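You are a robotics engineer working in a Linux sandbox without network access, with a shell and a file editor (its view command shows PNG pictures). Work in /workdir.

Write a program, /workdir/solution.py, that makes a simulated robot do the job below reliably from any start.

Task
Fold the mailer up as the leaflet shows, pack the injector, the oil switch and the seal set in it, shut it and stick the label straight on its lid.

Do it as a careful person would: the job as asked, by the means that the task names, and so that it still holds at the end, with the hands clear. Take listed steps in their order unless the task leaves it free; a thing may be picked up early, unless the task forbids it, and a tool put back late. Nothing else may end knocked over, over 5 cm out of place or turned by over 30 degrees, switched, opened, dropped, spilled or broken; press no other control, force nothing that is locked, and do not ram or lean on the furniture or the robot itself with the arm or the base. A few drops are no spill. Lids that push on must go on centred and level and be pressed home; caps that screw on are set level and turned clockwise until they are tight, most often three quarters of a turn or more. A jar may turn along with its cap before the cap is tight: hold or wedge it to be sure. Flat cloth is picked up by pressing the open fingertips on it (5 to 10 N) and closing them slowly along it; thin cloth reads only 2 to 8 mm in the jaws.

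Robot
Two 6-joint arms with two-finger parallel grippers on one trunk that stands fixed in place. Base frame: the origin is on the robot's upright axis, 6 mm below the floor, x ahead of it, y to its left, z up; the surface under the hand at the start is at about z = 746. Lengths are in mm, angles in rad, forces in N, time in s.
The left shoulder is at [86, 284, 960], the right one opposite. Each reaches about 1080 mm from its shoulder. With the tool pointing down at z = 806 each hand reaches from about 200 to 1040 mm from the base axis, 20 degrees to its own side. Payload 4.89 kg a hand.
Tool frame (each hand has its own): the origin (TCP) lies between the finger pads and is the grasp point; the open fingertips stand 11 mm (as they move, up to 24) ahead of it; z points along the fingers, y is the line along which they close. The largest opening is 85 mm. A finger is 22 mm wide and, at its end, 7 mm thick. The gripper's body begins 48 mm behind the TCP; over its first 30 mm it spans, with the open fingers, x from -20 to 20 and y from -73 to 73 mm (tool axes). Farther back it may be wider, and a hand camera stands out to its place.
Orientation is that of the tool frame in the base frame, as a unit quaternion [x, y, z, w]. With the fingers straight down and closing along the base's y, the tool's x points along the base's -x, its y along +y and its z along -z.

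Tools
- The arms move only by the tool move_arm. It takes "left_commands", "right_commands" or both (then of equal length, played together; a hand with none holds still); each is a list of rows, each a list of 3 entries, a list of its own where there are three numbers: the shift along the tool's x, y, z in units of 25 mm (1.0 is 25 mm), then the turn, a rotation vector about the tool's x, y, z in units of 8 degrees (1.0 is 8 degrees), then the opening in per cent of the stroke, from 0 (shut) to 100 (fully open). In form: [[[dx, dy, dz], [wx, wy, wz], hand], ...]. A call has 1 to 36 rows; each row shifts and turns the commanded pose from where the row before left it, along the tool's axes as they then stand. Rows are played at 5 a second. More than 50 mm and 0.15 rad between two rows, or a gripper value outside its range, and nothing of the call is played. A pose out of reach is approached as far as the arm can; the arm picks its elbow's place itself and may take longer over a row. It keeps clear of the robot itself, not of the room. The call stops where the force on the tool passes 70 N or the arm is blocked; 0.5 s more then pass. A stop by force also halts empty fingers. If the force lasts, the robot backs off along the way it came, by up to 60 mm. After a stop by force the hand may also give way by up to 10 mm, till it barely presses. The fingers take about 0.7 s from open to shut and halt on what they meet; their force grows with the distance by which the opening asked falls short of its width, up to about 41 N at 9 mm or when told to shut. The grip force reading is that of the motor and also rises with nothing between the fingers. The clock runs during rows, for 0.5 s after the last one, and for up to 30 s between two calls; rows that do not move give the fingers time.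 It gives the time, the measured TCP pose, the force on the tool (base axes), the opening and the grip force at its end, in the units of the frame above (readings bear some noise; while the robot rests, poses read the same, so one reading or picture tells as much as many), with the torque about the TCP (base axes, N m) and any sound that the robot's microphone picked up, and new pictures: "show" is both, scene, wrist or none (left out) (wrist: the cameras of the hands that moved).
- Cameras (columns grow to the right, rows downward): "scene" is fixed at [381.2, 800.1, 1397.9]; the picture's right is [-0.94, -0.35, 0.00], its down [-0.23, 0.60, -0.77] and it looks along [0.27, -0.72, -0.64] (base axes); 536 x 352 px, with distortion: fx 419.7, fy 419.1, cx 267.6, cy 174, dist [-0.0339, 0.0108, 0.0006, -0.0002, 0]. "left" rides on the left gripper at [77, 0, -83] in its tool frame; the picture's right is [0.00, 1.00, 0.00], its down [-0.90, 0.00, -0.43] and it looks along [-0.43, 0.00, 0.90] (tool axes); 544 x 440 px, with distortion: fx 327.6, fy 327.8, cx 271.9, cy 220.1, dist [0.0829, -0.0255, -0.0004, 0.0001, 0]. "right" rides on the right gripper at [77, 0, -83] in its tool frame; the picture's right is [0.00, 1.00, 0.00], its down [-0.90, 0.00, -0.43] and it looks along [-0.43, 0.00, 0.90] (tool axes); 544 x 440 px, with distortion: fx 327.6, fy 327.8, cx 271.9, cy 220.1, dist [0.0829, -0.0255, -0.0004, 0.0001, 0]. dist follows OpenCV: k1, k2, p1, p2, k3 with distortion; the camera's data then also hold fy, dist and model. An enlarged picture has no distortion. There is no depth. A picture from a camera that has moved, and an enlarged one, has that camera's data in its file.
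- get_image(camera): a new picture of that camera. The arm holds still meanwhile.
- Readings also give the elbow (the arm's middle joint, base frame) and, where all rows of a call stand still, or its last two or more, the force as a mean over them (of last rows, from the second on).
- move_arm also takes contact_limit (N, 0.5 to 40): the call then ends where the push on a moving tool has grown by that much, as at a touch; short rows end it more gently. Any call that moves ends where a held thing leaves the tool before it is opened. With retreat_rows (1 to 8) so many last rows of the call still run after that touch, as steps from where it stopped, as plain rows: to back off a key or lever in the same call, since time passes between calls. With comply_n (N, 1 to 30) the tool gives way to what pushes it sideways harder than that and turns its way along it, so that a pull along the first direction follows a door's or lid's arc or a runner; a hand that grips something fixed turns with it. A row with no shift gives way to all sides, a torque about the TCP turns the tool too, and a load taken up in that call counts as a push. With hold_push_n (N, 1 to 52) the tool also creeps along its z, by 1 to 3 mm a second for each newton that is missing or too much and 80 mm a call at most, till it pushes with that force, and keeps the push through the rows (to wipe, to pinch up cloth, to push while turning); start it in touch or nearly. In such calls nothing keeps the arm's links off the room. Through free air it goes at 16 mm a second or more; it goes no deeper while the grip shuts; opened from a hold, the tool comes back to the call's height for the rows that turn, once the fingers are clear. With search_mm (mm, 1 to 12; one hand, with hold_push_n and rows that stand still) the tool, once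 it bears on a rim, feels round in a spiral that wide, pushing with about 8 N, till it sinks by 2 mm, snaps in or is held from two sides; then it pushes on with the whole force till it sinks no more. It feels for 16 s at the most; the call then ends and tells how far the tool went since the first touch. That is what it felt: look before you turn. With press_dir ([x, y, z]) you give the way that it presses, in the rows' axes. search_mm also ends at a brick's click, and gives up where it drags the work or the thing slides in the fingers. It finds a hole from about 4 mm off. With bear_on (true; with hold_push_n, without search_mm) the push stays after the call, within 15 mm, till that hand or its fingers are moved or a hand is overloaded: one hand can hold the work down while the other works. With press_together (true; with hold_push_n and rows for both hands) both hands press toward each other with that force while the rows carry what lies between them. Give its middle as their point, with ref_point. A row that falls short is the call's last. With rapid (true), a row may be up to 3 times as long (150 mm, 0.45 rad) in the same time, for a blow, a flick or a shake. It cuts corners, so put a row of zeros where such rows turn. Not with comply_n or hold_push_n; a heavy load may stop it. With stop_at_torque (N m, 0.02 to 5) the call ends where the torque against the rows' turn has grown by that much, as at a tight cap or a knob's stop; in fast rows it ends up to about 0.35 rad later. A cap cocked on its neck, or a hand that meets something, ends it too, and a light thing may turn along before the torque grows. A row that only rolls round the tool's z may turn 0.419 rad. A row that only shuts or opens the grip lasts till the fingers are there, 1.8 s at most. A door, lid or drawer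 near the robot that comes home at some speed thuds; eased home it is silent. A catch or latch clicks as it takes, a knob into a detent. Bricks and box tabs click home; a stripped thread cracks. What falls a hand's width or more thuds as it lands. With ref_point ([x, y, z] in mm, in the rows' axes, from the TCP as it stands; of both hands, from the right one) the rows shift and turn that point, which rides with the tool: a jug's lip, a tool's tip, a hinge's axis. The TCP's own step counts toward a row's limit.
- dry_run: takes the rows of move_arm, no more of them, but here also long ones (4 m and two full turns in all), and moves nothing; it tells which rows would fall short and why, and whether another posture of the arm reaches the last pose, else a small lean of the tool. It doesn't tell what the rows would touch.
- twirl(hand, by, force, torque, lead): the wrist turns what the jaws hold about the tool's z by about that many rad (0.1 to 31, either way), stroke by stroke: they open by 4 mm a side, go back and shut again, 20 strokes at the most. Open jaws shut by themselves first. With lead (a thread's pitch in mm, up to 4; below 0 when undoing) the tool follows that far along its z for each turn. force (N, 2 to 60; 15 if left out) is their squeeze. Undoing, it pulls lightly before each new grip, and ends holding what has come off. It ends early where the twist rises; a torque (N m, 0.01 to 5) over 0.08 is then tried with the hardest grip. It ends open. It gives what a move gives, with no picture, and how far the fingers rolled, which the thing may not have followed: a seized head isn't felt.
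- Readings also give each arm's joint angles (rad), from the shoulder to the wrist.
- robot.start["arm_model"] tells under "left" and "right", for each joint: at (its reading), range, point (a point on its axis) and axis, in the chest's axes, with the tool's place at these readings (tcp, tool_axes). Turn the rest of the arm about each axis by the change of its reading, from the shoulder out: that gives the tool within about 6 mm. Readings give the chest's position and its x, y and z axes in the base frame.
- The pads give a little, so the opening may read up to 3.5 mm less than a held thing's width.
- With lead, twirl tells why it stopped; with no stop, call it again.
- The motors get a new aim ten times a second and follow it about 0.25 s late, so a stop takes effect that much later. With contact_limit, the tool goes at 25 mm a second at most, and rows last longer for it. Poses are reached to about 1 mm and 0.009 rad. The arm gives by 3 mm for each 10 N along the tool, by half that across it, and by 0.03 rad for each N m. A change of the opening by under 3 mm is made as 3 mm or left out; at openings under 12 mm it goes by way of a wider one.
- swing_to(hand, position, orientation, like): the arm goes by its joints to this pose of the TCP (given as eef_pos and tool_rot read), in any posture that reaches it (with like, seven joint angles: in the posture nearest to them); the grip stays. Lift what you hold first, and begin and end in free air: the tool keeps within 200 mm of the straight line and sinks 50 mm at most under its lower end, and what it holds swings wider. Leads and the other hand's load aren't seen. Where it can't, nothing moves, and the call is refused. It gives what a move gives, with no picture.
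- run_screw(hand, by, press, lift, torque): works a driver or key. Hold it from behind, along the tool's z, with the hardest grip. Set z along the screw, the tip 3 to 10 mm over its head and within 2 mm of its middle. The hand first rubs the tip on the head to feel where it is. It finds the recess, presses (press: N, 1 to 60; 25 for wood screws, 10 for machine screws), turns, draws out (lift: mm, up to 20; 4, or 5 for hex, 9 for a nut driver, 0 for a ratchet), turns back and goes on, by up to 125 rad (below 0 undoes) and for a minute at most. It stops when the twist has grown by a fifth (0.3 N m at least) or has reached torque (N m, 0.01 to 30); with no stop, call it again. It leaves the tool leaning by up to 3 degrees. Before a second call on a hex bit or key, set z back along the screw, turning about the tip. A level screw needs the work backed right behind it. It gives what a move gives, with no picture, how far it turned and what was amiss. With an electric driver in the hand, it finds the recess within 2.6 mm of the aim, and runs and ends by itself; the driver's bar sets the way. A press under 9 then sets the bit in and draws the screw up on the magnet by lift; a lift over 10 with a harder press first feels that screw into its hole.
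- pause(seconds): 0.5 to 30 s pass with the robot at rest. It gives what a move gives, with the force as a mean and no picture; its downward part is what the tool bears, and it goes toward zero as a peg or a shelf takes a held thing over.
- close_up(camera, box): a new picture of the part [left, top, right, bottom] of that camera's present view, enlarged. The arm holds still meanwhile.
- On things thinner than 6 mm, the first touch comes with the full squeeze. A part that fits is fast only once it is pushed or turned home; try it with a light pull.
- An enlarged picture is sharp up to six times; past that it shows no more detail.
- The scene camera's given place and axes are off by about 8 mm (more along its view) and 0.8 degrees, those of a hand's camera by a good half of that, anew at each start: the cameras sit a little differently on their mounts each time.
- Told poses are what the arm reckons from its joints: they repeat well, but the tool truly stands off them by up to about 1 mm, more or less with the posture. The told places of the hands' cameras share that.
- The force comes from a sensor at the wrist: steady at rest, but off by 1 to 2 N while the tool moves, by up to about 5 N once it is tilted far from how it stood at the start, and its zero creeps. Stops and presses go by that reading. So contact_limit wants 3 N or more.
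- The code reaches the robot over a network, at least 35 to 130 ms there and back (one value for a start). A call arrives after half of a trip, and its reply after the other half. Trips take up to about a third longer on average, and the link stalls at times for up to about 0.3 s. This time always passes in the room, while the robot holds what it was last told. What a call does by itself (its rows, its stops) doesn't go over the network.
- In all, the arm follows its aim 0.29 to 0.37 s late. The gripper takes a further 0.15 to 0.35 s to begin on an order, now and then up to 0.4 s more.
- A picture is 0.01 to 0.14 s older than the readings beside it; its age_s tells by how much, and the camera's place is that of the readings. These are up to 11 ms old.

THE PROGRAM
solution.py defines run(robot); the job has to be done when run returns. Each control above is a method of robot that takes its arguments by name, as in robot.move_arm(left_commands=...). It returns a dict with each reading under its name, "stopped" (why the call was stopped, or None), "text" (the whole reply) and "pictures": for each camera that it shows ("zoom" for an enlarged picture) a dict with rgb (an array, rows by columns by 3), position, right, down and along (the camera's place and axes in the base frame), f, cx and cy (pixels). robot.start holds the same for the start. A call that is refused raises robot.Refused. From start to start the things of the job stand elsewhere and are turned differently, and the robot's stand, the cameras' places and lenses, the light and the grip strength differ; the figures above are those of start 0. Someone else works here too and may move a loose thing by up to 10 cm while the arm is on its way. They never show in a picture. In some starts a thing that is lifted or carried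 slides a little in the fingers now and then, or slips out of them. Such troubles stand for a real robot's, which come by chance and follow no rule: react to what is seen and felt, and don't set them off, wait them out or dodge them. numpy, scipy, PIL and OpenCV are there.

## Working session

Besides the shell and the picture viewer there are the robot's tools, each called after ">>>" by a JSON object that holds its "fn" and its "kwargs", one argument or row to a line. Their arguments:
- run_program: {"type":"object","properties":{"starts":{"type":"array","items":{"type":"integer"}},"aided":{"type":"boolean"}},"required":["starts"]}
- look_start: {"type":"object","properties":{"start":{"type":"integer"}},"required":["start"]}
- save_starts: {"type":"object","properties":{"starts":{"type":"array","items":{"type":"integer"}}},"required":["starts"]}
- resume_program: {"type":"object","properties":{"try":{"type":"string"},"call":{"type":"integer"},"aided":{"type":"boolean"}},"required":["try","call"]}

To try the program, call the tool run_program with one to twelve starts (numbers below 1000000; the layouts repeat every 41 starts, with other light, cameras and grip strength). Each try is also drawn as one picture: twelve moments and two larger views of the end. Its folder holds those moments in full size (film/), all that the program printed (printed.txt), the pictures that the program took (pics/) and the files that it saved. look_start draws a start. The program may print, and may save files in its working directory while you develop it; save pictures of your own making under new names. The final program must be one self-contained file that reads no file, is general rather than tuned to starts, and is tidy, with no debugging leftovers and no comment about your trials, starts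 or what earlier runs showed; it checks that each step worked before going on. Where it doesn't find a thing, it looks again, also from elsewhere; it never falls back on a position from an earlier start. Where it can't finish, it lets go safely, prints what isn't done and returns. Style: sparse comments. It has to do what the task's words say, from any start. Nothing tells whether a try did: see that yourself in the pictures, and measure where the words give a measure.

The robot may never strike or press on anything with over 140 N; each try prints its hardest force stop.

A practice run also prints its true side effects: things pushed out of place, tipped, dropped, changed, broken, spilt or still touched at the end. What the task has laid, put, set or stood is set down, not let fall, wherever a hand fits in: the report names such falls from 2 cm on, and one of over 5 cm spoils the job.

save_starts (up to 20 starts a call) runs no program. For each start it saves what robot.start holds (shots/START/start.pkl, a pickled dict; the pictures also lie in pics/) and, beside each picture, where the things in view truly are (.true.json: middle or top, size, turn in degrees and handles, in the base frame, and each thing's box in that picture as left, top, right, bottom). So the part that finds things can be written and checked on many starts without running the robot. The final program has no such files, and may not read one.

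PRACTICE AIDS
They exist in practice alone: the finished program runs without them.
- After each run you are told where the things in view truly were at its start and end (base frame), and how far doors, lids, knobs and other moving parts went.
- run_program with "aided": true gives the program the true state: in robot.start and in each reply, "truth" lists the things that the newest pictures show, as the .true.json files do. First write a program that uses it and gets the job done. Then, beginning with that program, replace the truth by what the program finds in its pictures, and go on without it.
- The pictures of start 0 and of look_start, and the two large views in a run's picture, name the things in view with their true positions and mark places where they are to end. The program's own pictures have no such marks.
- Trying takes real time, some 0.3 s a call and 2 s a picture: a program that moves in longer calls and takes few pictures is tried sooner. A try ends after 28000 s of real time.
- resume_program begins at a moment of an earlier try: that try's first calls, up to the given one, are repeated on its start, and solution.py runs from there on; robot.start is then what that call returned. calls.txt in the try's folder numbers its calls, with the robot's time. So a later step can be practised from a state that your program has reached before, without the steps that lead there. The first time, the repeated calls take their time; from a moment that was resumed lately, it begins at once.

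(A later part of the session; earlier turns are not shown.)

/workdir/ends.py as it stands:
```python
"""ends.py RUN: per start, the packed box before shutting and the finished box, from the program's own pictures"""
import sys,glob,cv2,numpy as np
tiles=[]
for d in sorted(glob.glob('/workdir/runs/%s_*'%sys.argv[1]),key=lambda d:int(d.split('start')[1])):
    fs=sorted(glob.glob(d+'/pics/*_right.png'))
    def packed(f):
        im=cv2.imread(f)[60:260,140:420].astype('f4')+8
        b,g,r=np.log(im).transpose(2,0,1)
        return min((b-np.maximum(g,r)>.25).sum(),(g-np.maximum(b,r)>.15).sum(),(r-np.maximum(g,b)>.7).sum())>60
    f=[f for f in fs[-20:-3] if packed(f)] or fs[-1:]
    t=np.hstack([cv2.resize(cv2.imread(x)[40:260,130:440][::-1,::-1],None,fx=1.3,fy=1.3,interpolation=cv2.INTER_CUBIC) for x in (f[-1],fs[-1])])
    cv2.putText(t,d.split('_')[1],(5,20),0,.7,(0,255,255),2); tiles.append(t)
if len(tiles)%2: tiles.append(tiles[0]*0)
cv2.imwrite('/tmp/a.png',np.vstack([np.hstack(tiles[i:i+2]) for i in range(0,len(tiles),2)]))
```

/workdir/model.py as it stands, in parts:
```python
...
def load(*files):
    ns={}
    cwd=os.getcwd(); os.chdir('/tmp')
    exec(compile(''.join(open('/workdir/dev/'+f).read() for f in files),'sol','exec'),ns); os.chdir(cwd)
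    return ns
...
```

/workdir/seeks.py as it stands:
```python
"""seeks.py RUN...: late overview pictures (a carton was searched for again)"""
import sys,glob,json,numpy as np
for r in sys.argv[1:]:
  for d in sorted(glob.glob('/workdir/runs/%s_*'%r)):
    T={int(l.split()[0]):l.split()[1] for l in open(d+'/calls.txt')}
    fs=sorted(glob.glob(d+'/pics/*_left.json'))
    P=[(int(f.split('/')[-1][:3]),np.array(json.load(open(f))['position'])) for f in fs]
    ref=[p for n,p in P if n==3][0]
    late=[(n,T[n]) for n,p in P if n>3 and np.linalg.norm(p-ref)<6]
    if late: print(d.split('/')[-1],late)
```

View /tmp/a.png

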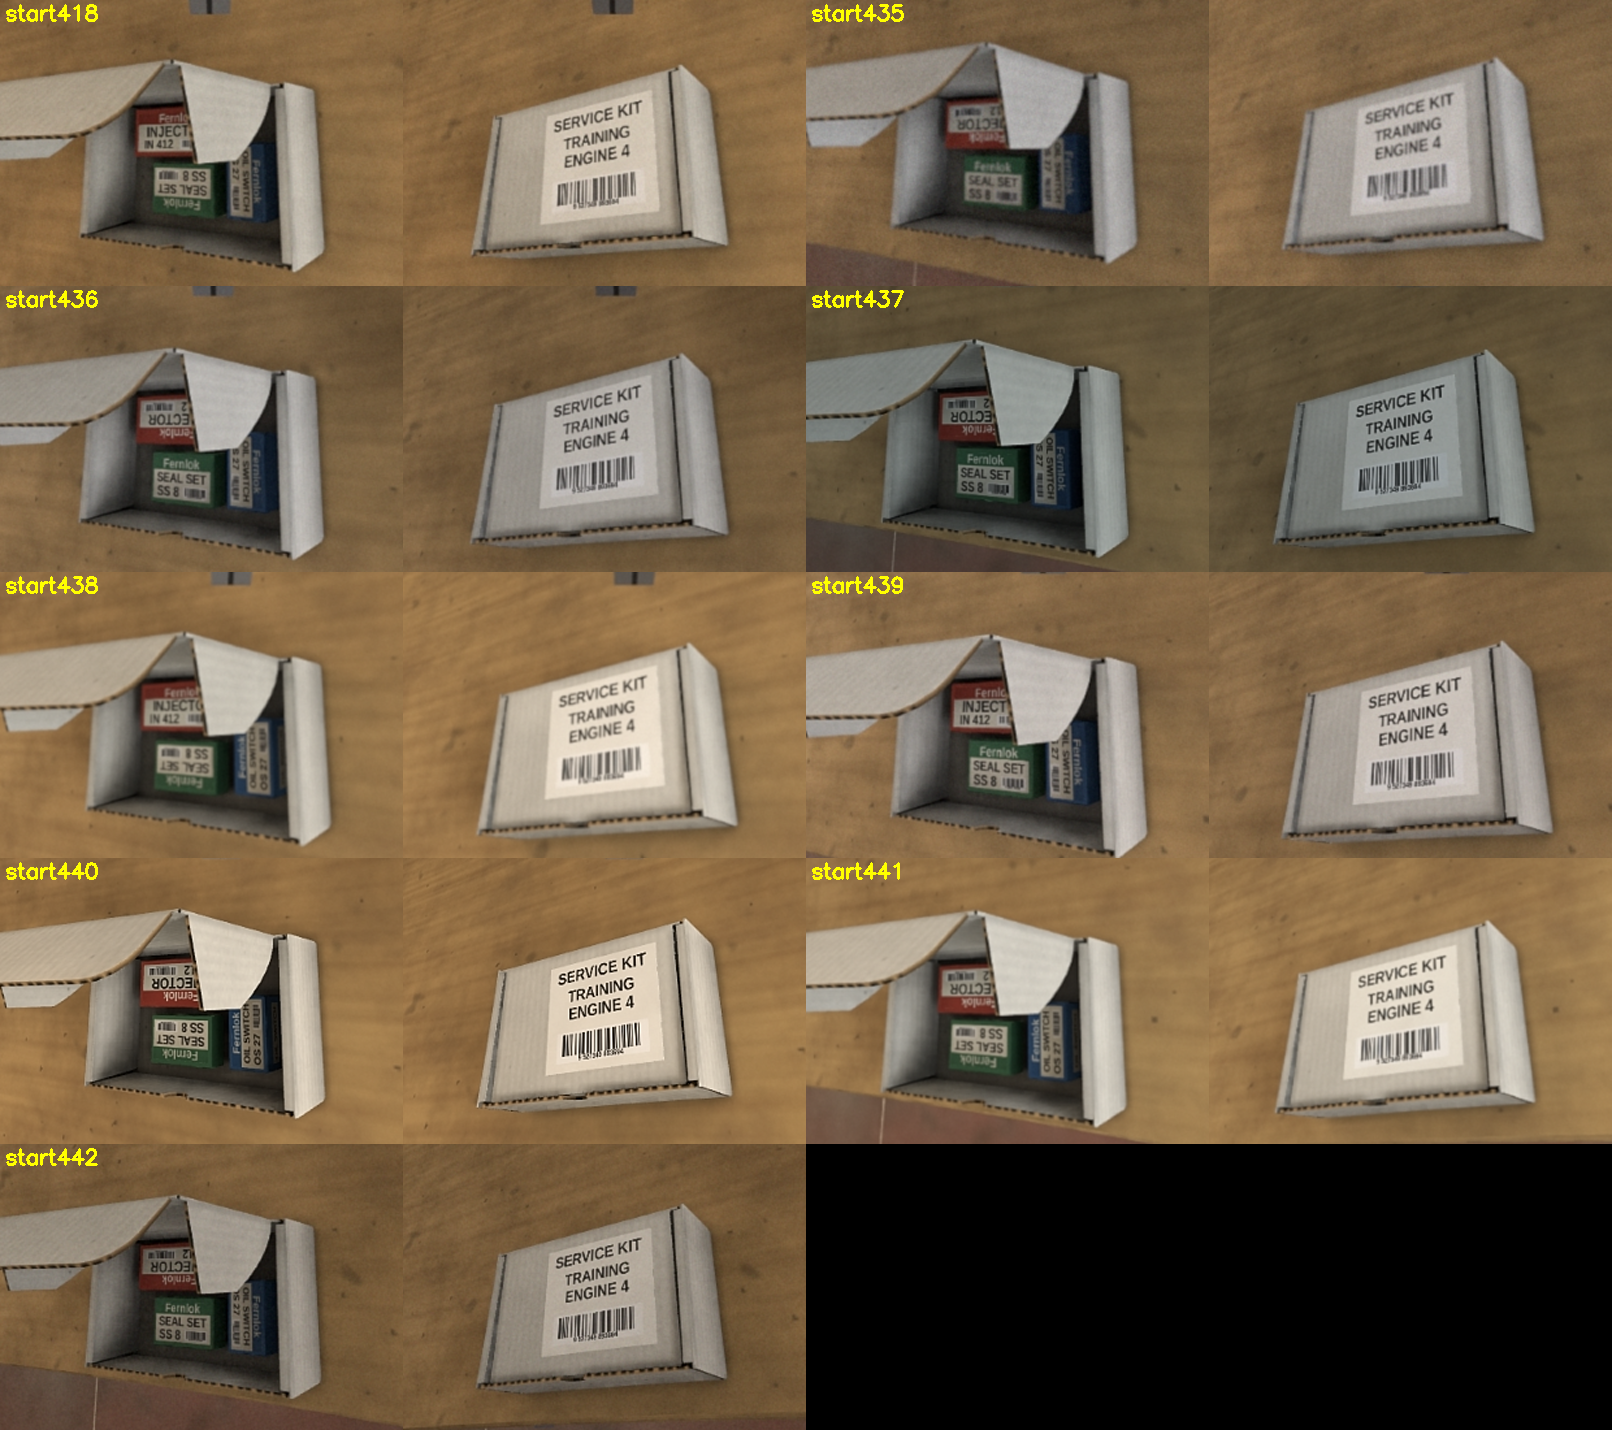

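>>> {"fn": "run_program", "kwargs": {
  "starts": [443,444,445,446,447,448,449,450]
}}

```text
start 443: the program ran to its end; ended at 741 s after 320 calls; force stops 0; side effects: none; picture: runs/080_start443/film.png
truly, at the start (base frame, mm): mailer middle [852.0, -37.0, 743.0], turned 136.0 degrees; injector middle [945.0, 317.0, 753.0], turned -46.0 degrees; mailer inside top [849.0, -40.0, 745.0], turned 136.0 degrees; oil switch middle [895.0, 207.0, 758.0], turned -84.0 degrees; seal set middle [724.0, 227.0, 753.0], turned -13.0 degrees; label middle [809.0, -363.0, 817.0], turned -92.0 degrees; mailer tuck flap middle [664.0, -229.0, 743.0], turned to -0.0 degrees (shut 90.0, open 0.0); mailer right lid wing middle [642.0, -88.0, 743.0], turned to 0.0 degrees (shut 90.0, open 0.0); mailer lid middle [724.0, -167.0, 743.0], turned to -0.0 degrees (shut 90.0, open 0.0); mailer right back ear middle [698.0, -13.0, 743.0], turned to 0.0 degrees (shut 90.0, open 0.0); mailer back wall middle [788.0, -103.0, 743.0], turned to -0.0 degrees (shut 90.0, open 0.0); mailer left lid wing middle [806.0, -248.0, 743.0], turned to 0.0 degrees (shut 90.0, open 0.0); label feeder middle [846.0, -365.0, 779.0], turned -92.0 degrees; mailer left back ear middle [880.0, -191.0, 743.0], turned to 0.0 degrees (shut 90.0, open 0.0); mailer right outer wall middle [756.0, 57.0, 743.0], turned to 0.0 degrees (shut 90.0, open 0.0); mailer right wall top middle [732.0, 80.0, 743.0], turned to 0.0 degrees (shut 90.0, open 0.0)
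truly, at the end (base frame, mm): label middle [668.0, -52.0, 804.0], turned -91.0 degrees; mailer right wall top middle [665.0, -132.0, 804.0], turned to 85.8 degrees (shut 90.0, open 0.0); mailer left wall top middle [670.0, 68.0, 804.0], turned to 94.0 degrees (shut 90.0, open 0.0); mailer right lid wing middle [666.0, -123.0, 779.0], turned to 92.5 degrees (shut 90.0, open 0.0); mailer left lid wing middle [670.0, 59.0, 779.0], turned to 91.8 degrees (shut 90.0, open 0.0); mailer right outer wall middle [665.0, -136.0, 774.0], turned to 89.6 degrees (shut 90.0, open 0.0); mailer left outer wall middle [670.0, 71.0, 774.0], turned to 89.6 degrees (shut 90.0, open 0.0); mailer right inner wall middle [665.0, -128.0, 775.0], turned to 93.5 degrees (shut 90.0, open 0.0); mailer left inner wall middle [670.0, 64.0, 774.0], turned to 85.3 degrees (shut 90.0, open 0.0); mailer lid middle [668.0, -32.0, 802.0], turned to 91.5 degrees (shut 90.0, open 0.0); mailer front wall middle [606.0, -31.0, 773.0], turned to 89.5 degrees (shut 90.0, open 0.0); mailer tuck flap middle [609.0, -31.0, 772.0], turned to 88.1 degrees (shut 90.0, open 0.0); mailer back wall middle [729.0, -34.0, 774.0], turned to 90.7 degrees (shut 90.0, open 0.0); label feeder middle [846.0, -365.0, 779.0], turned -92.0 degrees
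truly, parts that move: mailer tuck flap turns from 90 (shut) to 0 (open) degrees: -0 at the start, -0 to 120.3 on the way, 88.1 at the end; mailer right lid wing turns from 90 (shut) to 0 (open) degrees: 0 at the start, 0 to 156.9 on the way, 92.5 at the end; mailer lid turns from 90 (shut) to 0 (open) degrees: -0 at the start, -2.7 to 91.5 on the way, 91.5 at the end; mailer right back ear turns from 90 (shut) to 0 (open) degrees: 0 at the start, -20.1 to 153 on the way, 89.5 at the end; mailer back wall turns from 90 (shut) to 0 (open) degrees: -0 at the start, -0.7 to 144.9 on the way, 90.7 at the end; mailer left lid wing turns from 90 (shut) to 0 (open) degrees: 0 at the start, 0 to 155.7 on the way, 91.8 at the end; mailer left back ear turns from 90 (shut) to 0 (open) degrees: 0 at the start, -20.1 to 153.7 on the way, 89.6 at the end; mailer right outer wall turns from 90 (shut) to 0 (open) degrees: 0 at the start, -0.5 to 90.4 on the way, 89.6 at the end
The mailer is folded, packed, shut and labelled.

start 444: the program ran to its end; ended at 638 s after 285 calls; force stops 0; side effects: none; picture: runs/080_start444/film.png
truly, at the start (base frame, mm): mailer middle [682.0, -55.0, 743.0], turned -82.0 degrees; injector middle [863.0, 189.0, 753.0], turned -167.0 degrees; mailer inside top [686.0, -54.0, 745.0], turned -82.0 degrees; oil switch middle [720.0, 264.0, 758.0], turned 0.0 degrees; seal set middle [840.0, 293.0, 753.0], turned -174.0 degrees; label middle [723.0, -424.0, 817.0], turned -89.0 degrees; mailer left inner wall middle [656.0, 144.0, 743.0], turned to 0.0 degrees (shut 90.0, open 0.0); mailer left wall top middle [660.0, 111.0, 743.0], turned to 0.0 degrees (shut 90.0, open 0.0); mailer left front ear middle [575.0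, 59.0, 743.0], turned to -0.0 degrees (shut 90.0, open 0.0); mailer right front ear middle [609.0, -193.0, 743.0], turned to -0.0 degrees (shut 90.0, open 0.0); mailer left outer wall middle [664.0, 78.0, 743.0], turned to 0.0 degrees (shut 90.0, open 0.0); mailer front wall middle [591.0, -67.0, 743.0], turned to 0.0 degrees (shut 90.0, open 0.0); mailer right outer wall middle [700.0, -188.0, 743.0], turned to 0.0 degrees (shut 90.0, open 0.0); mailer right wall top middle [704.0, -221.0, 743.0], turned to 0.0 degrees (shut 90.0, open 0.0); mailer left back ear middle [755.0, 83.0, 743.0], turned to 0.0 degrees (shut 90.0, open 0.0); mailer right inner wall middle [709.0, -254.0, 743.0], turned to 0.0 degrees (shut 90.0, open 0.0)
truly, at the end (base frame, mm): label middle [635.0, -54.0, 804.0], turned -93.0 degrees; mailer right wall top middle [628.0, -133.0, 804.0], turned to 86.9 degrees (shut 90.0, open 0.0); mailer left wall top middle [638.0, 67.0, 804.0], turned to 93.7 degrees (shut 90.0, open 0.0); mailer left lid wing middle [638.0, 58.0, 779.0], turned to 92.5 degrees (shut 90.0, open 0.0); mailer right lid wing middle [629.0, -124.0, 779.0], turned to 92.4 degrees (shut 90.0, open 0.0); mailer right outer wall middle [628.0, -136.0, 774.0], turned to 89.6 degrees (shut 90.0, open 0.0); mailer left outer wall middle [638.0, 71.0, 774.0], turned to 89.6 degrees (shut 90.0, open 0.0); mailer right inner wall middle [628.0, -129.0, 774.0], turned to 92.4 degrees (shut 90.0, open 0.0); mailer left inner wall middle [638.0, 63.0, 774.0], turned to 85.6 degrees (shut 90.0, open 0.0); mailer lid middle [634.0, -33.0, 802.0], turned to 91.5 degrees (shut 90.0, open 0.0); mailer front wall middle [571.0, -30.0, 773.0], turned to 89.5 degrees (shut 90.0, open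 0.0); mailer tuck flap middle [575.0, -30.0, 772.0], turned to 88.1 degrees (shut 90.0, open 0.0); mailer back wall middle [694.0, -36.0, 774.0], turned to 90.7 degrees (shut 90.0, open 0.0); label feeder middle [760.0, -424.0, 779.0], turned -89.0 degrees
truly, parts that move: mailer left inner wall turns from 90 (shut) to 0 (open) degrees: 0 at the start, -0.1 to 107.3 on the way, 85.6 at the end; mailer left wall top turns from 90 (shut) to 0 (open) degrees: 0 at the start, 0 to 98.4 on the way, 93.7 at the end; mailer left front ear turns from 90 (shut) to 0 (open) degrees: -0 at the start, -19.8 to 153.5 on the way, 89.5 at the end; mailer right front ear turns from 90 (shut) to 0 (open) degrees: -0 at the start, -19.8 to 152.1 on the way, 89.5 at the end; mailer left outer wall turns from 90 (shut) to 0 (open) degrees: 0 at the start, 0 to 90.4 on the way, 89.6 at the end; mailer front wall turns from 90 (shut) to 0 (open) degrees: 0 at the start, -0.2 to 143.5 on the way, 89.5 at the end; mailer right outer wall turns from 90 (shut) to 0 (open) degrees: 0 at the start, 0 to 90.9 on the way, 89.6 at the end; mailer right wall top turns from 90 (shut) to 0 (open) degrees: 0 at the start, -0.5 to 92.4 on the way, 86.9 at the end
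The mailer is folded, packed, shut and labelled.

start 445: the program ran to its end; ended at 630 s after 282 calls; force stops 0; side effects: none; picture: runs/080_start445/film.png
truly, at the start (base frame, mm): mailer middle [691.0, 162.0, 748.0], turned -132.0 degrees; injector middle [765.0, 513.0, 757.0], turned -37.0 degrees; mailer inside top [694.0, 160.0, 749.0], turned -132.0 degrees; oil switch middle [595.0, 409.0, 762.0], turned -49.0 degrees; seal set middle [922.0, 445.0, 757.0], turned 107.0 degrees; label middle [686.0, -292.0, 821.0], turned -56.0 degrees; mailer right inner wall middle [557.0, 13.0, 748.0], turned to 0.0 degrees (shut 90.0, open 0.0); mailer right wall top middle [579.0, 37.0, 748.0], turned to 0.0 degrees (shut 90.0, open 0.0); mailer left front ear middle [709.0, 318.0, 748.0], turned to -0.0 degrees (shut 90.0, open 0.0); mailer right back ear middle [673.0, 7.0, 748.0], turned to 0.0 degrees (shut 90.0, open 0.0); mailer right outer wall middle [602.0, 63.0, 748.0], turned to 0.0 degrees (shut 90.0, open 0.0); label feeder middle [716.0, -271.0, 784.0], turned -56.0 degrees; mailer front wall middle [623.0, 224.0, 748.0], turned to 0.0 degrees (shut 90.0, open 0.0); mailer right lid wing middle [751.0, -46.0, 748.0], turned to 0.0 degrees (shut 90.0, open 0.0); mailer right front ear middle [539.0, 128.0, 748.0], turned to -0.0 degrees (shut 90.0, open 0.0); mailer left outer wall middle [781.0, 262.0, 748.0], turned to 0.0 degrees (shut 90.0, open 0.0)
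truly, at the end (base frame, mm): label middle [632.0, 26.0, 809.0], turned -86.0 degrees; mailer right wall top middle [633.0, -52.0, 809.0], turned to 87.2 degrees (shut 90.0, open 0.0); mailer left wall top middle [622.0, 148.0, 809.0], turned to 92.9 degrees (shut 90.0, open 0.0); mailer right lid wing middle [633.0, -43.0, 784.0], turned to 92.4 degrees (shut 90.0, open 0.0); mailer left lid wing middle [623.0, 139.0, 784.0], turned to 91.8 degrees (shut 90.0, open 0.0); mailer right outer wall middle [634.0, -55.0, 779.0], turned to 89.6 degrees (shut 90.0, open 0.0); mailer left outer wall middle [621.0, 152.0, 779.0], turned to 89.6 degrees (shut 90.0, open 0.0); mailer right inner wall middle [633.0, -48.0, 779.0], turned to 92.1 degrees (shut 90.0, open 0.0); mailer left inner wall middle [622.0, 144.0, 779.0], turned to 86.5 degrees (shut 90.0, open 0.0); mailer lid middle [628.0, 48.0, 807.0], turned to 91.5 degrees (shut 90.0, open 0.0); label feeder middle [716.0, -271.0, 784.0], turned -56.0 degrees; mailer front wall middle [566.0, 45.0, 778.0], turned to 89.4 degrees (shut 90.0, open 0.0); mailer tuck flap middle [569.0, 45.0, 777.0], turned to 88.1 degrees (shut 90.0, open 0.0); mailer back wall middle [688.0, 52.0, 779.0], turned to 90.7 degrees (shut 90.0, open 0.0)
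truly, parts that move: mailer right inner wall turns from 90 (shut) to 0 (open) degrees: 0 at the start, 0 to 121.9 on the way, 92.1 at the end; mailer right wall top turns from 90 (shut) to 0 (open) degrees: 0 at the start, -0.5 to 92.7 on the way, 87.2 at the end; mailer left front ear turns from 90 (shut) to 0 (open) degrees: -0 at the start, -17.7 to 155.5 on the way, 89.5 at the end; mailer right back ear turns from 90 (shut) to 0 (open) degrees: 0 at the start, -17.8 to 151.3 on the way, 89.5 at the end; mailer right outer wall turns from 90 (shut) to 0 (open) degrees: 0 at the start, -0.1 to 90.8 on the way, 89.6 at the end; mailer front wall turns from 90 (shut) to 0 (open) degrees: 0 at the start, -0.3 to 142.7 on the way, 89.4 at the end; mailer right lid wing turns from 90 (shut) to 0 (open) degrees: 0 at the start, 0 to 156.8 on the way, 92.4 at the end; mailer right front ear turns from 90 (shut) to 0 (open) degrees: -0 at the start, -17.7 to 152.5 on the way, 89.5 at the end
The mailer is folded, packed, shut and labelled.

start 446: the program ran to its end; ended at 682 s after 303 calls; force stops 0; side effects: none; picture: runs/080_start446/film.png
truly, at the start (base frame, mm): mailer middle [569.0, -69.0, 733.0], turned -104.0 degrees; injector middle [755.0, 351.0, 742.0], turned 87.0 degrees; mailer inside top [573.0, -70.0, 734.0], turned -104.0 degrees; oil switch middle [807.0, 148.0, 747.0], turned -22.0 degrees; seal set middle [580.0, 252.0, 742.0], turned -66.0 degrees; label middle [620.0, -419.0, 806.0], turned -68.0 degrees; mailer right outer wall middle [536.0, -199.0, 733.0], turned to 0.0 degrees (shut 90.0, open 0.0); mailer right wall top middle [528.0, -231.0, 733.0], turned to 0.0 degrees (shut 90.0, open 0.0); mailer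 right inner wall middle [520.0, -264.0, 733.0], turned to 0.0 degrees (shut 90.0, open 0.0); mailer right front ear middle [450.0, -170.0, 733.0], turned to -0.0 degrees (shut 90.0, open 0.0); mailer right back ear middle [626.0, -214.0, 733.0], turned to 0.0 degrees (shut 90.0, open 0.0); mailer front wall middle [480.0, -46.0, 733.0], turned to 0.0 degrees (shut 90.0, open 0.0); mailer back wall middle [658.0, -91.0, 733.0], turned to -0.0 degrees (shut 90.0, open 0.0); mailer left inner wall middle [618.0, 127.0, 733.0], turned to 0.0 degrees (shut 90.0, open 0.0); mailer right lid wing middle [719.0, -224.0, 733.0], turned to 0.0 degrees (shut 90.0, open 0.0); label feeder middle [654.0, -405.0, 769.0], turned -68.0 degrees
truly, at the end (base frame, mm): label middle [629.0, -52.0, 794.0], turned -91.0 degrees; mailer right wall top middle [624.0, -132.0, 794.0], turned to 86.4 degrees (shut 90.0, open 0.0); mailer left wall top middle [625.0, 69.0, 794.0], turned to 93.7 degrees (shut 90.0, open 0.0); mailer left lid wing middle [626.0, 60.0, 769.0], turned to 92.4 degrees (shut 90.0, open 0.0); mailer right lid wing middle [625.0, -123.0, 769.0], turned to 91.7 degrees (shut 90.0, open 0.0); mailer left outer wall middle [625.0, 72.0, 764.0], turned to 89.6 degrees (shut 90.0, open 0.0); mailer right outer wall middle [624.0, -135.0, 764.0], turned to 89.6 degrees (shut 90.0, open 0.0); mailer right inner wall middle [624.0, -128.0, 764.0], turned to 92.9 degrees (shut 90.0, open 0.0); mailer left inner wall middle [625.0, 65.0, 764.0], turned to 85.7 degrees (shut 90.0, open 0.0); mailer lid middle [625.0, -31.0, 792.0], turned to 91.5 degrees (shut 90.0, open 0.0); mailer front wall middle [563.0, -31.0, 763.0], turned to 89.5 degrees (shut 90.0, open 0.0);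 mailer tuck flap middle [566.0, -31.0, 762.0], turned to 88.1 degrees (shut 90.0, open 0.0); label feeder middle [654.0, -405.0, 769.0], turned -68.0 degrees; mailer back wall middle [686.0, -32.0, 764.0], turned to 90.7 degrees (shut 90.0, open 0.0)
truly, parts that move: mailer right outer wall turns from 90 (shut) to 0 (open) degrees: 0 at the start, 0 to 91 on the way, 89.6 at the end; mailer right wall top turns from 90 (shut) to 0 (open) degrees: 0 at the start, -0.6 to 92 on the way, 86.4 at the end; mailer right inner wall turns from 90 (shut) to 0 (open) degrees: 0 at the start, 0 to 121 on the way, 92.9 at the end; mailer right front ear turns from 90 (shut) to 0 (open) degrees: -0 at the start, -25 to 153.4 on the way, 89.5 at the end; mailer right back ear turns from 90 (shut) to 0 (open) degrees: 0 at the start, -21.3 to 153.6 on the way, 89.5 at the end; mailer front wall turns from 90 (shut) to 0 (open) degrees: 0 at the start, -1.9 to 145.3 on the way, 89.5 at the end; mailer back wall turns from 90 (shut) to 0 (open) degrees: -0 at the start, -0.6 to 145.4 on the way, 90.7 at the end; mailer left inner wall turns from 90 (shut) to 0 (open) degrees: 0 at the start, -0.1 to 110 on the way, 85.7 at the end
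The mailer is folded, packed, shut and labelled.

start 447: the program ran to its end; ended at 699 s after 298 calls; force stops 0; side effects: none; picture: runs/080_start447/film.png
truly, at the start (base frame, mm): mailer middle [704.0, -56.0, 739.0], turned 159.0 degrees; injector middle [726.0, 251.0, 748.0], turned -35.0 degrees; mailer inside top [703.0, -59.0, 740.0], turned 159.0 degrees; oil switch middle [662.0, 396.0, 753.0], turned -99.0 degrees; seal set middle [611.0, 270.0, 748.0], turned 133.0 degrees; label middle [892.0, -262.0, 812.0], turned -97.0 degrees; mailer right lid wing middle [531.0, -186.0, 739.0], turned to 0.0 degrees (shut 90.0, open 0.0); mailer right back ear middle [553.0, -94.0, 739.0], turned to 0.0 degrees (shut 90.0, open 0.0); mailer lid middle [639.0, -226.0, 739.0], turned to -0.0 degrees (shut 90.0, open 0.0); mailer tuck flap middle [607.0, -307.0, 739.0], turned to -0.0 degrees (shut 90.0, open 0.0); mailer back wall middle [671.0, -142.0, 739.0], turned to -0.0 degrees (shut 90.0, open 0.0); mailer right outer wall middle [579.0, -7.0, 739.0], turned to 0.0 degrees (shut 90.0, open 0.0); mailer right wall top middle [548.0, 5.0, 739.0], turned to 0.0 degrees (shut 90.0, open 0.0); mailer right inner wall middle [517.0, 17.0, 739.0], turned to 0.0 degrees (shut 90.0, open 0.0); mailer left lid wing middle [745.0, -268.0, 739.0], turned to 0.0 degrees (shut 90.0, open 0.0); mailer left back ear middle [790.0, -186.0, 739.0], turned to 0.0 degrees (shut 90.0, open 0.0)
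truly, at the end (base frame, mm): label middle [629.0, -44.0, 800.0], turned -88.0 degrees; mailer right wall top middle [627.0, -123.0, 800.0], turned to 87.9 degrees (shut 90.0, open 0.0); mailer left wall top middle [621.0, 77.0, 800.0], turned to 93.7 degrees (shut 90.0, open 0.0); mailer left lid wing middle [622.0, 68.0, 775.0], turned to 92.2 degrees (shut 90.0, open 0.0); mailer right lid wing middle [628.0, -114.0, 775.0], turned to 93.4 degrees (shut 90.0, open 0.0); mailer left outer wall middle [621.0, 80.0, 770.0], turned to 89.6 degrees (shut 90.0, open 0.0); mailer right outer wall middle [627.0, -127.0, 770.0], turned to 89.6 degrees (shut 90.0, open 0.0); mailer right inner wall middle [627.0, -120.0, 770.0], turned to 91.5 degrees (shut 90.0, open 0.0); mailer left inner wall middle [621.0, 73.0, 770.0], turned to 85.6 degrees (shut 90.0, open 0.0); mailer lid middle [625.0, -23.0, 798.0], turned to 91.5 degrees (shut 90.0, open 0.0); mailer front wall middle [562.0, -25.0, 769.0], turned to 89.5 degrees (shut 90.0, open 0.0); mailer tuck flap middle [566.0, -25.0, 768.0], turned to 88.1 degrees (shut 90.0, open 0.0); mailer back wall middle [685.0, -21.0, 770.0], turned to 90.7 degrees (shut 90.0, open 0.0); label feeder middle [929.0, -267.0, 775.0], turned -97.0 degrees
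truly, parts that move: mailer right lid wing turns from 90 (shut) to 0 (open) degrees: 0 at the start, 0 to 158.3 on the way, 93.4 at the end; mailer right back ear turns from 90 (shut) to 0 (open) degrees: 0 at the start, -23.3 to 152.2 on the way, 89.5 at the end; mailer lid turns from 90 (shut) to 0 (open) degrees: -0 at the start, -2.8 to 91.5 on the way, 91.5 at the end; mailer tuck flap turns from 90 (shut) to 0 (open) degrees: -0 at the start, -0.1 to 119.5 on the way, 88.1 at the end; mailer back wall turns from 90 (shut) to 0 (open) degrees: -0 at the start, -0.7 to 146.1 on the way, 90.7 at the end; mailer right outer wall turns from 90 (shut) to 0 (open) degrees: 0 at the start, -0.1 to 90.6 on the way, 89.6 at the end; mailer right wall top turns from 90 (shut) to 0 (open) degrees: 0 at the start, -0.5 to 93.5 on the way, 87.9 at the end; mailer right inner wall turns from 90 (shut) to 0 (open) degrees: 0 at the start, 0 to 116 on the way, 91.5 at the end
The mailer is folded, packed, shut and labelled.

start 448: the program ran to its end; ended at 664 s after 300 calls; force stops 0; side effects: none; picture: runs/080_start448/film.png
truly, at the start (base frame, mm): mailer middle [717.0, 34.0, 750.0], turned -126.0 degrees; injector middle [785.0, 460.0, 759.0], turned 0.0 degrees; mailer inside top [721.0, 32.0, 751.0], turned -126.0 degrees; oil switch middle [710.0, 287.0, 764.0], turned -41.0 degrees; seal set middle [622.0, 263.0, 759.0], turned 111.0 degrees; label middle [872.0, -296.0, 823.0], turned -67.0 degrees; mailer right inner wall middle [598.0, -128.0, 750.0], turned to 0.0 degrees (shut 90.0, open 0.0); mailer right wall top middle [618.0, -101.0, 750.0], turned to 0.0 degrees (shut 90.0, open 0.0); mailer right outer wall middle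 [638.0, -74.0, 750.0], turned to 0.0 degrees (shut 90.0, open 0.0); mailer right front ear middle [569.0, -14.0, 750.0], turned to -0.0 degrees (shut 90.0, open 0.0); mailer right back ear middle [715.0, -122.0, 750.0], turned to 0.0 degrees (shut 90.0, open 0.0); mailer left front ear middle [720.0, 190.0, 750.0], turned to -0.0 degrees (shut 90.0, open 0.0); mailer front wall middle [644.0, 89.0, 750.0], turned to 0.0 degrees (shut 90.0, open 0.0); mailer right lid wing middle [797.0, -167.0, 750.0], turned to 0.0 degrees (shut 90.0, open 0.0); mailer back wall middle [791.0, -21.0, 750.0], turned to -0.0 degrees (shut 90.0, open 0.0); mailer left inner wall middle [837.0, 196.0, 750.0], turned to 0.0 degrees (shut 90.0, open 0.0)
truly, at the end (base frame, mm): label middle [623.0, -57.0, 811.0], turned -93.0 degrees; mailer right wall top middle [616.0, -136.0, 811.0], turned to 87.8 degrees (shut 90.0, open 0.0); mailer left wall top middle [626.0, 64.0, 811.0], turned to 92.8 degrees (shut 90.0, open 0.0); mailer right lid wing middle [617.0, -127.0, 786.0], turned to 92.3 degrees (shut 90.0, open 0.0); mailer left lid wing middle [626.0, 54.0, 786.0], turned to 92.6 degrees (shut 90.0, open 0.0); mailer right outer wall middle [616.0, -140.0, 781.0], turned to 89.6 degrees (shut 90.0, open 0.0); mailer left outer wall middle [626.0, 67.0, 781.0], turned to 89.6 degrees (shut 90.0, open 0.0); mailer right inner wall middle [616.0, -133.0, 781.0], turned to 91.6 degrees (shut 90.0, open 0.0); mailer left inner wall middle [626.0, 60.0, 781.0], turned to 86.5 degrees (shut 90.0, open 0.0); mailer lid middle [622.0, -36.0, 809.0], turned to 91.5 degrees (shut 90.0, open 0.0); mailer front wall middle [559.0, -33.0, 780.0], turned to 89.5 degrees (shut 90.0, open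 0.0); mailer tuck flap middle [562.0, -33.0, 779.0], turned to 88.1 degrees (shut 90.0, open 0.0); mailer back wall middle [682.0, -39.0, 781.0], turned to 90.7 degrees (shut 90.0, open 0.0); label feeder middle [906.0, -282.0, 786.0], turned -67.0 degrees
truly, parts that move: mailer right inner wall turns from 90 (shut) to 0 (open) degrees: 0 at the start, 0 to 121.2 on the way, 91.6 at the end; mailer right wall top turns from 90 (shut) to 0 (open) degrees: 0 at the start, -0.5 to 94.9 on the way, 87.8 at the end; mailer right outer wall turns from 90 (shut) to 0 (open) degrees: 0 at the start, 0 to 90.4 on the way, 89.6 at the end; mailer right front ear turns from 90 (shut) to 0 (open) degrees: -0 at the start, -25.3 to 151.2 on the way, 89.5 at the end; mailer right back ear turns from 90 (shut) to 0 (open) degrees: 0 at the start, -20 to 153.1 on the way, 89.5 at the end; mailer left front ear turns from 90 (shut) to 0 (open) degrees: -0 at the start, -25.3 to 156.3 on the way, 89.5 at the end; mailer front wall turns from 90 (shut) to 0 (open) degrees: 0 at the start, -0.1 to 145.4 on the way, 89.5 at the end; mailer right lid wing turns from 90 (shut) to 0 (open) degrees: 0 at the start, 0 to 156.6 on the way, 92.3 at the end
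The mailer is folded, packed, shut and labelled.

start 449: the program ran to its end; ended at 691 s after 304 calls; force stops 0; side effects: none; picture: runs/080_start449/film.png
truly, at the start (base frame, mm): mailer middle [691.0, 160.0, 748.0], turned -50.0 degrees; injector middle [633.0, 430.0, 757.0], turned 20.0 degrees; mailer inside top [694.0, 162.0, 749.0], turned -50.0 degrees; oil switch middle [526.0, 437.0, 762.0], turned -79.0 degrees; seal set middle [474.0, 558.0, 757.0], turned -59.0 degrees; label middle [681.0, -200.0, 821.0], turned -76.0 degrees; mailer front wall middle [620.0, 101.0, 748.0], turned to 0.0 degrees (shut 90.0, open 0.0); mailer right front ear middle [703.0, 4.0, 748.0], turned to -0.0 degrees (shut 90.0, open 0.0); mailer left front ear middle [540.0, 199.0, 748.0], turned to -0.0 degrees (shut 90.0, open 0.0); mailer right outer wall middle [777.0, 57.0, 748.0], turned to 0.0 degrees (shut 90.0, open 0.0); mailer left inner wall middle [562.0, 314.0, 748.0], turned to 0.0 degrees (shut 90.0, open 0.0); label feeder middle [716.0, -191.0, 784.0], turned -76.0 degrees; mailer right wall top middle [798.0, 31.0, 748.0], turned to 0.0 degrees (shut 90.0, open 0.0); mailer left outer wall middle [605.0, 263.0, 748.0], turned to 0.0 degrees (shut 90.0, open 0.0); mailer left wall top middle [583.0, 289.0, 748.0], turned to 0.0 degrees (shut 90.0, open 0.0); mailer left back ear middle [679.0, 316.0, 748.0], turned to 0.0 degrees (shut 90.0, open 0.0)
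truly, at the end (base frame, mm): label middle [617.0, 77.0, 808.0], turned -82.0 degrees; mailer left wall top middle [602.0, 198.0, 809.0], turned to 93.2 degrees (shut 90.0, open 0.0); mailer right wall top middle [624.0, -1.0, 809.0], turned to 86.8 degrees (shut 90.0, open 0.0); mailer left lid wing middle [603.0, 189.0, 784.0], turned to 92.7 degrees (shut 90.0, open 0.0); mailer left outer wall middle [601.0, 201.0, 779.0], turned to 89.6 degrees (shut 90.0, open 0.0); mailer right lid wing middle [623.0, 8.0, 784.0], turned to 92.2 degrees (shut 90.0, open 0.0); mailer right outer wall middle [624.0, -4.0, 779.0], turned to 89.6 degrees (shut 90.0, open 0.0); mailer left inner wall middle [602.0, 194.0, 779.0], turned to 86.2 degrees (shut 90.0, open 0.0); mailer right inner wall middle [623.0, 3.0, 779.0], turned to 92.5 degrees (shut 90.0, open 0.0); mailer lid middle [614.0, 99.0, 807.0], turned to 91.5 degrees (shut 90.0, open 0.0); label feeder middle [716.0, -191.0, 784.0], turned -76.0 degrees; mailer front wall middle [551.0, 92.0, 778.0], turned to 89.4 degrees (shut 90.0, open 0.0); mailer tuck flap middle [554.0, 92.0, 777.0], turned to 88.1 degrees (shut 90.0, open 0.0); mailer back wall middle [673.0, 105.0, 779.0], turned to 90.7 degrees (shut 90.0, open 0.0)
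truly, parts that move: mailer front wall turns from 90 (shut) to 0 (open) degrees: 0 at the start, -0.7 to 146.3 on the way, 89.4 at the end; mailer right front ear turns from 90 (shut) to 0 (open) degrees: -0 at the start, -27.8 to 150.6 on the way, 89.5 at the end; mailer left front ear turns from 90 (shut) to 0 (open) degrees: -0 at the start, -27.8 to 153.6 on the way, 89.5 at the end; mailer right outer wall turns from 90 (shut) to 0 (open) degrees: 0 at the start, 0 to 90.5 on the way, 89.6 at the end; mailer left inner wall turns from 90 (shut) to 0 (open) degrees: 0 at the start, 0 to 109.5 on the way, 86.2 at the end; mailer right wall top turns from 90 (shut) to 0 (open) degrees: 0 at the start, -0.5 to 92.8 on the way, 86.8 at the end; mailer left outer wall turns from 90 (shut) to 0 (open) degrees: 0 at the start, 0 to 90.4 on the way, 89.6 at the end; mailer left wall top turns from 90 (shut) to 0 (open) degrees: 0 at the start, 0 to 99.4 on the way, 93.2 at the end
The mailer is folded, packed, shut and labelled.

start 450: the program ran to its end; ended at 679 s after 286 calls; force stops 0; side effects: none; picture: runs/080_start450/film.png
truly, at the start (base frame, mm): mailer middle [647.0, -163.0, 735.0], turned -76.0 degrees; injector middle [745.0, 298.0, 744.0], turned 138.0 degrees; mailer inside top [650.0, -162.0, 736.0], turned -76.0 degrees; oil switch middle [863.0, 182.0, 749.0], turned 7.0 degrees; seal set middle [681.0, 180.0, 744.0], turned -86.0 degrees; label middle [669.0, -471.0, 808.0], turned -131.0 degrees; mailer left inner wall middle [599.0, 33.0, 735.0], turned to 0.0 degrees (shut 90.0, open 0.0); mailer right front ear middle [588.0, -308.0, 735.0], turned to -0.0 degrees (shut 90.0, open 0.0); mailer right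 outer wall middle [678.0, -293.0, 735.0], turned to 0.0 degrees (shut 90.0, open 0.0); mailer right wall top middle [686.0, -326.0, 735.0], turned to 0.0 degrees (shut 90.0, open 0.0); mailer left wall top middle [607.0, 1.0, 735.0], turned to 0.0 degrees (shut 90.0, open 0.0); mailer front wall middle [557.0, -184.0, 735.0], turned to 0.0 degrees (shut 90.0, open 0.0); mailer right inner wall middle [694.0, -358.0, 735.0], turned to 0.0 degrees (shut 90.0, open 0.0); mailer left outer wall middle [615.0, -32.0, 735.0], turned to 0.0 degrees (shut 90.0, open 0.0); mailer right back ear middle [765.0, -265.0, 735.0], turned to 0.0 degrees (shut 90.0, open 0.0); mailer left back ear middle [705.0, -18.0, 735.0], turned to 0.0 degrees (shut 90.0, open 0.0)
truly, at the end (base frame, mm): mailer middle [619.0, -45.0, 735.0], turned -94.0 degrees; label middle [620.0, -66.0, 795.0], turned -95.0 degrees; mailer right wall top middle [611.0, -145.0, 796.0], turned to 87.7 degrees (shut 90.0, open 0.0); mailer left wall top middle [626.0, 55.0, 796.0], turned to 93.4 degrees (shut 90.0, open 0.0); mailer right lid wing middle [613.0, -136.0, 771.0], turned to 92.6 degrees (shut 90.0, open 0.0); mailer right outer wall middle [611.0, -149.0, 766.0], turned to 89.6 degrees (shut 90.0, open 0.0); mailer left lid wing middle [626.0, 45.0, 771.0], turned to 92.9 degrees (shut 90.0, open 0.0); mailer left outer wall middle [627.0, 58.0, 766.0], turned to 89.6 degrees (shut 90.0, open 0.0); mailer right inner wall middle [612.0, -142.0, 766.0], turned to 91.6 degrees (shut 90.0, open 0.0); mailer left inner wall middle [626.0, 51.0, 766.0], turned to 85.9 degrees (shut 90.0, open 0.0); mailer lid middle [620.0, -45.0, 794.0], turned to 91.5 degrees (shut 90.0, open 0.0); mailer front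 wall middle [557.0, -41.0, 765.0], turned to 89.4 degrees (shut 90.0, open 0.0); mailer tuck flap middle [560.0, -41.0, 764.0], turned to 88.1 degrees (shut 90.0, open 0.0); mailer back wall middle [680.0, -50.0, 766.0], turned to 90.7 degrees (shut 90.0, open 0.0); label feeder middle [698.0, -495.0, 771.0], turned -131.0 degrees
truly, parts that move: mailer left inner wall turns from 90 (shut) to 0 (open) degrees: 0 at the start, 0 to 109.7 on the way, 85.9 at the end; mailer right front ear turns from 90 (shut) to 0 (open) degrees: -0 at the start, -14.7 to 151.3 on the way, 89.5 at the end; mailer right outer wall turns from 90 (shut) to 0 (open) degrees: 0 at the start, -0.1 to 90.7 on the way, 89.6 at the end; mailer right wall top turns from 90 (shut) to 0 (open) degrees: 0 at the start, -0.5 to 92.8 on the way, 87.7 at the end; mailer left wall top turns from 90 (shut) to 0 (open) degrees: 0 at the start, 0 to 98.3 on the way, 93.4 at the end; mailer front wall turns from 90 (shut) to 0 (open) degrees: 0 at the start, -0.2 to 141.8 on the way, 89.4 at the end; mailer right inner wall turns from 90 (shut) to 0 (open) degrees: 0 at the start, 0 to 121.7 on the way, 91.6 at the end; mailer left outer wall turns from 90 (shut) to 0 (open) degrees: 0 at the start, 0 to 90.4 on the way, 89.6 at the end
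The mailer is folded, packed, shut and labelled.
```

```bash
cd /workdir
python3 seeks.py 080; python3 ends.py 080
cat > slips.py <<'E'
import sys,glob,json,numpy as np,cv2
tiles=[]
for r in ('077','078','079','080'):
  for d in sorted(glob.glob('/workdir/runs/%s_*'%r)):
    C=[l.split() for l in open(d+'/calls.txt')]
    fs=sorted(glob.glob(d+'/pics/*_left.json'))
    P=[(int(f.split('/')[-1][:3]),np.array(json.load(open(f))['position']),f) for f in fs]
    ref=[p for n,p,_ in P if n==3][0]
    for i,(n,p,f) in enumerate(P):
      if n>3 and np.linalg.norm(p-ref)<6:
        print(d[-3:],n,''.join(c[3][0] for c in C[n-24:n]))
        row=[]
        for m,_,g in P[i-3:i]:
            im=cv2.resize(cv2.imread(g[:-4]+'png'),None,fx=.42,fy=.42,interpolation=cv2.INTER_AREA)
            cv2.putText(im,'%s:%d'%(d[-3:],m),(3,15),0,.5,(0,255,255),2); row.append(im)
        tiles.append(np.hstack(row+[row[0][:,:12]*0]))
if len(tiles)%2: tiles.append(tiles[0]*0)
cv2.imwrite('/tmp/b.png',np.vstack([np.hstack(tiles[i:i+2]) for i in range(0,len(tiles),2)]))
E
python3 slips.py
```

```text
080_start449 [(51, '94.5')]
411 61 mmmmmmmmggmggmggmmmmmggm
416 243 ggmgmmmmggmmmmmggmmmmmmm
417 53 mmmmmmmggmggmggmmmmmggmm
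421 207 mmmmggmmmmmmmmmmggmgmmmm
430 84 mggmggmggmmmmmggmmmmmggm
432 183 mggmmmmmggmmmmmmmmmmggmg
433 39 mggmggmgmmmmmmmmggmgmmmm
435 41 gmggmgmmmmmmmmggmmmmmmgg
435 211 mmmmggmmmmmmmmmmggmgmmmm
436 205 mmmmmggmmmmmmmmmmggmgmmm
437 205 mmmmmmmmmmggmgmmmmggmmmm
439 185 mmmmmggmmmmmmmmmmggmgmmm
439 251 mmmmmggmgmmmmggmmmmmggmm
449 51 mmmmmmmmmggmggmggmmmmmgg
```

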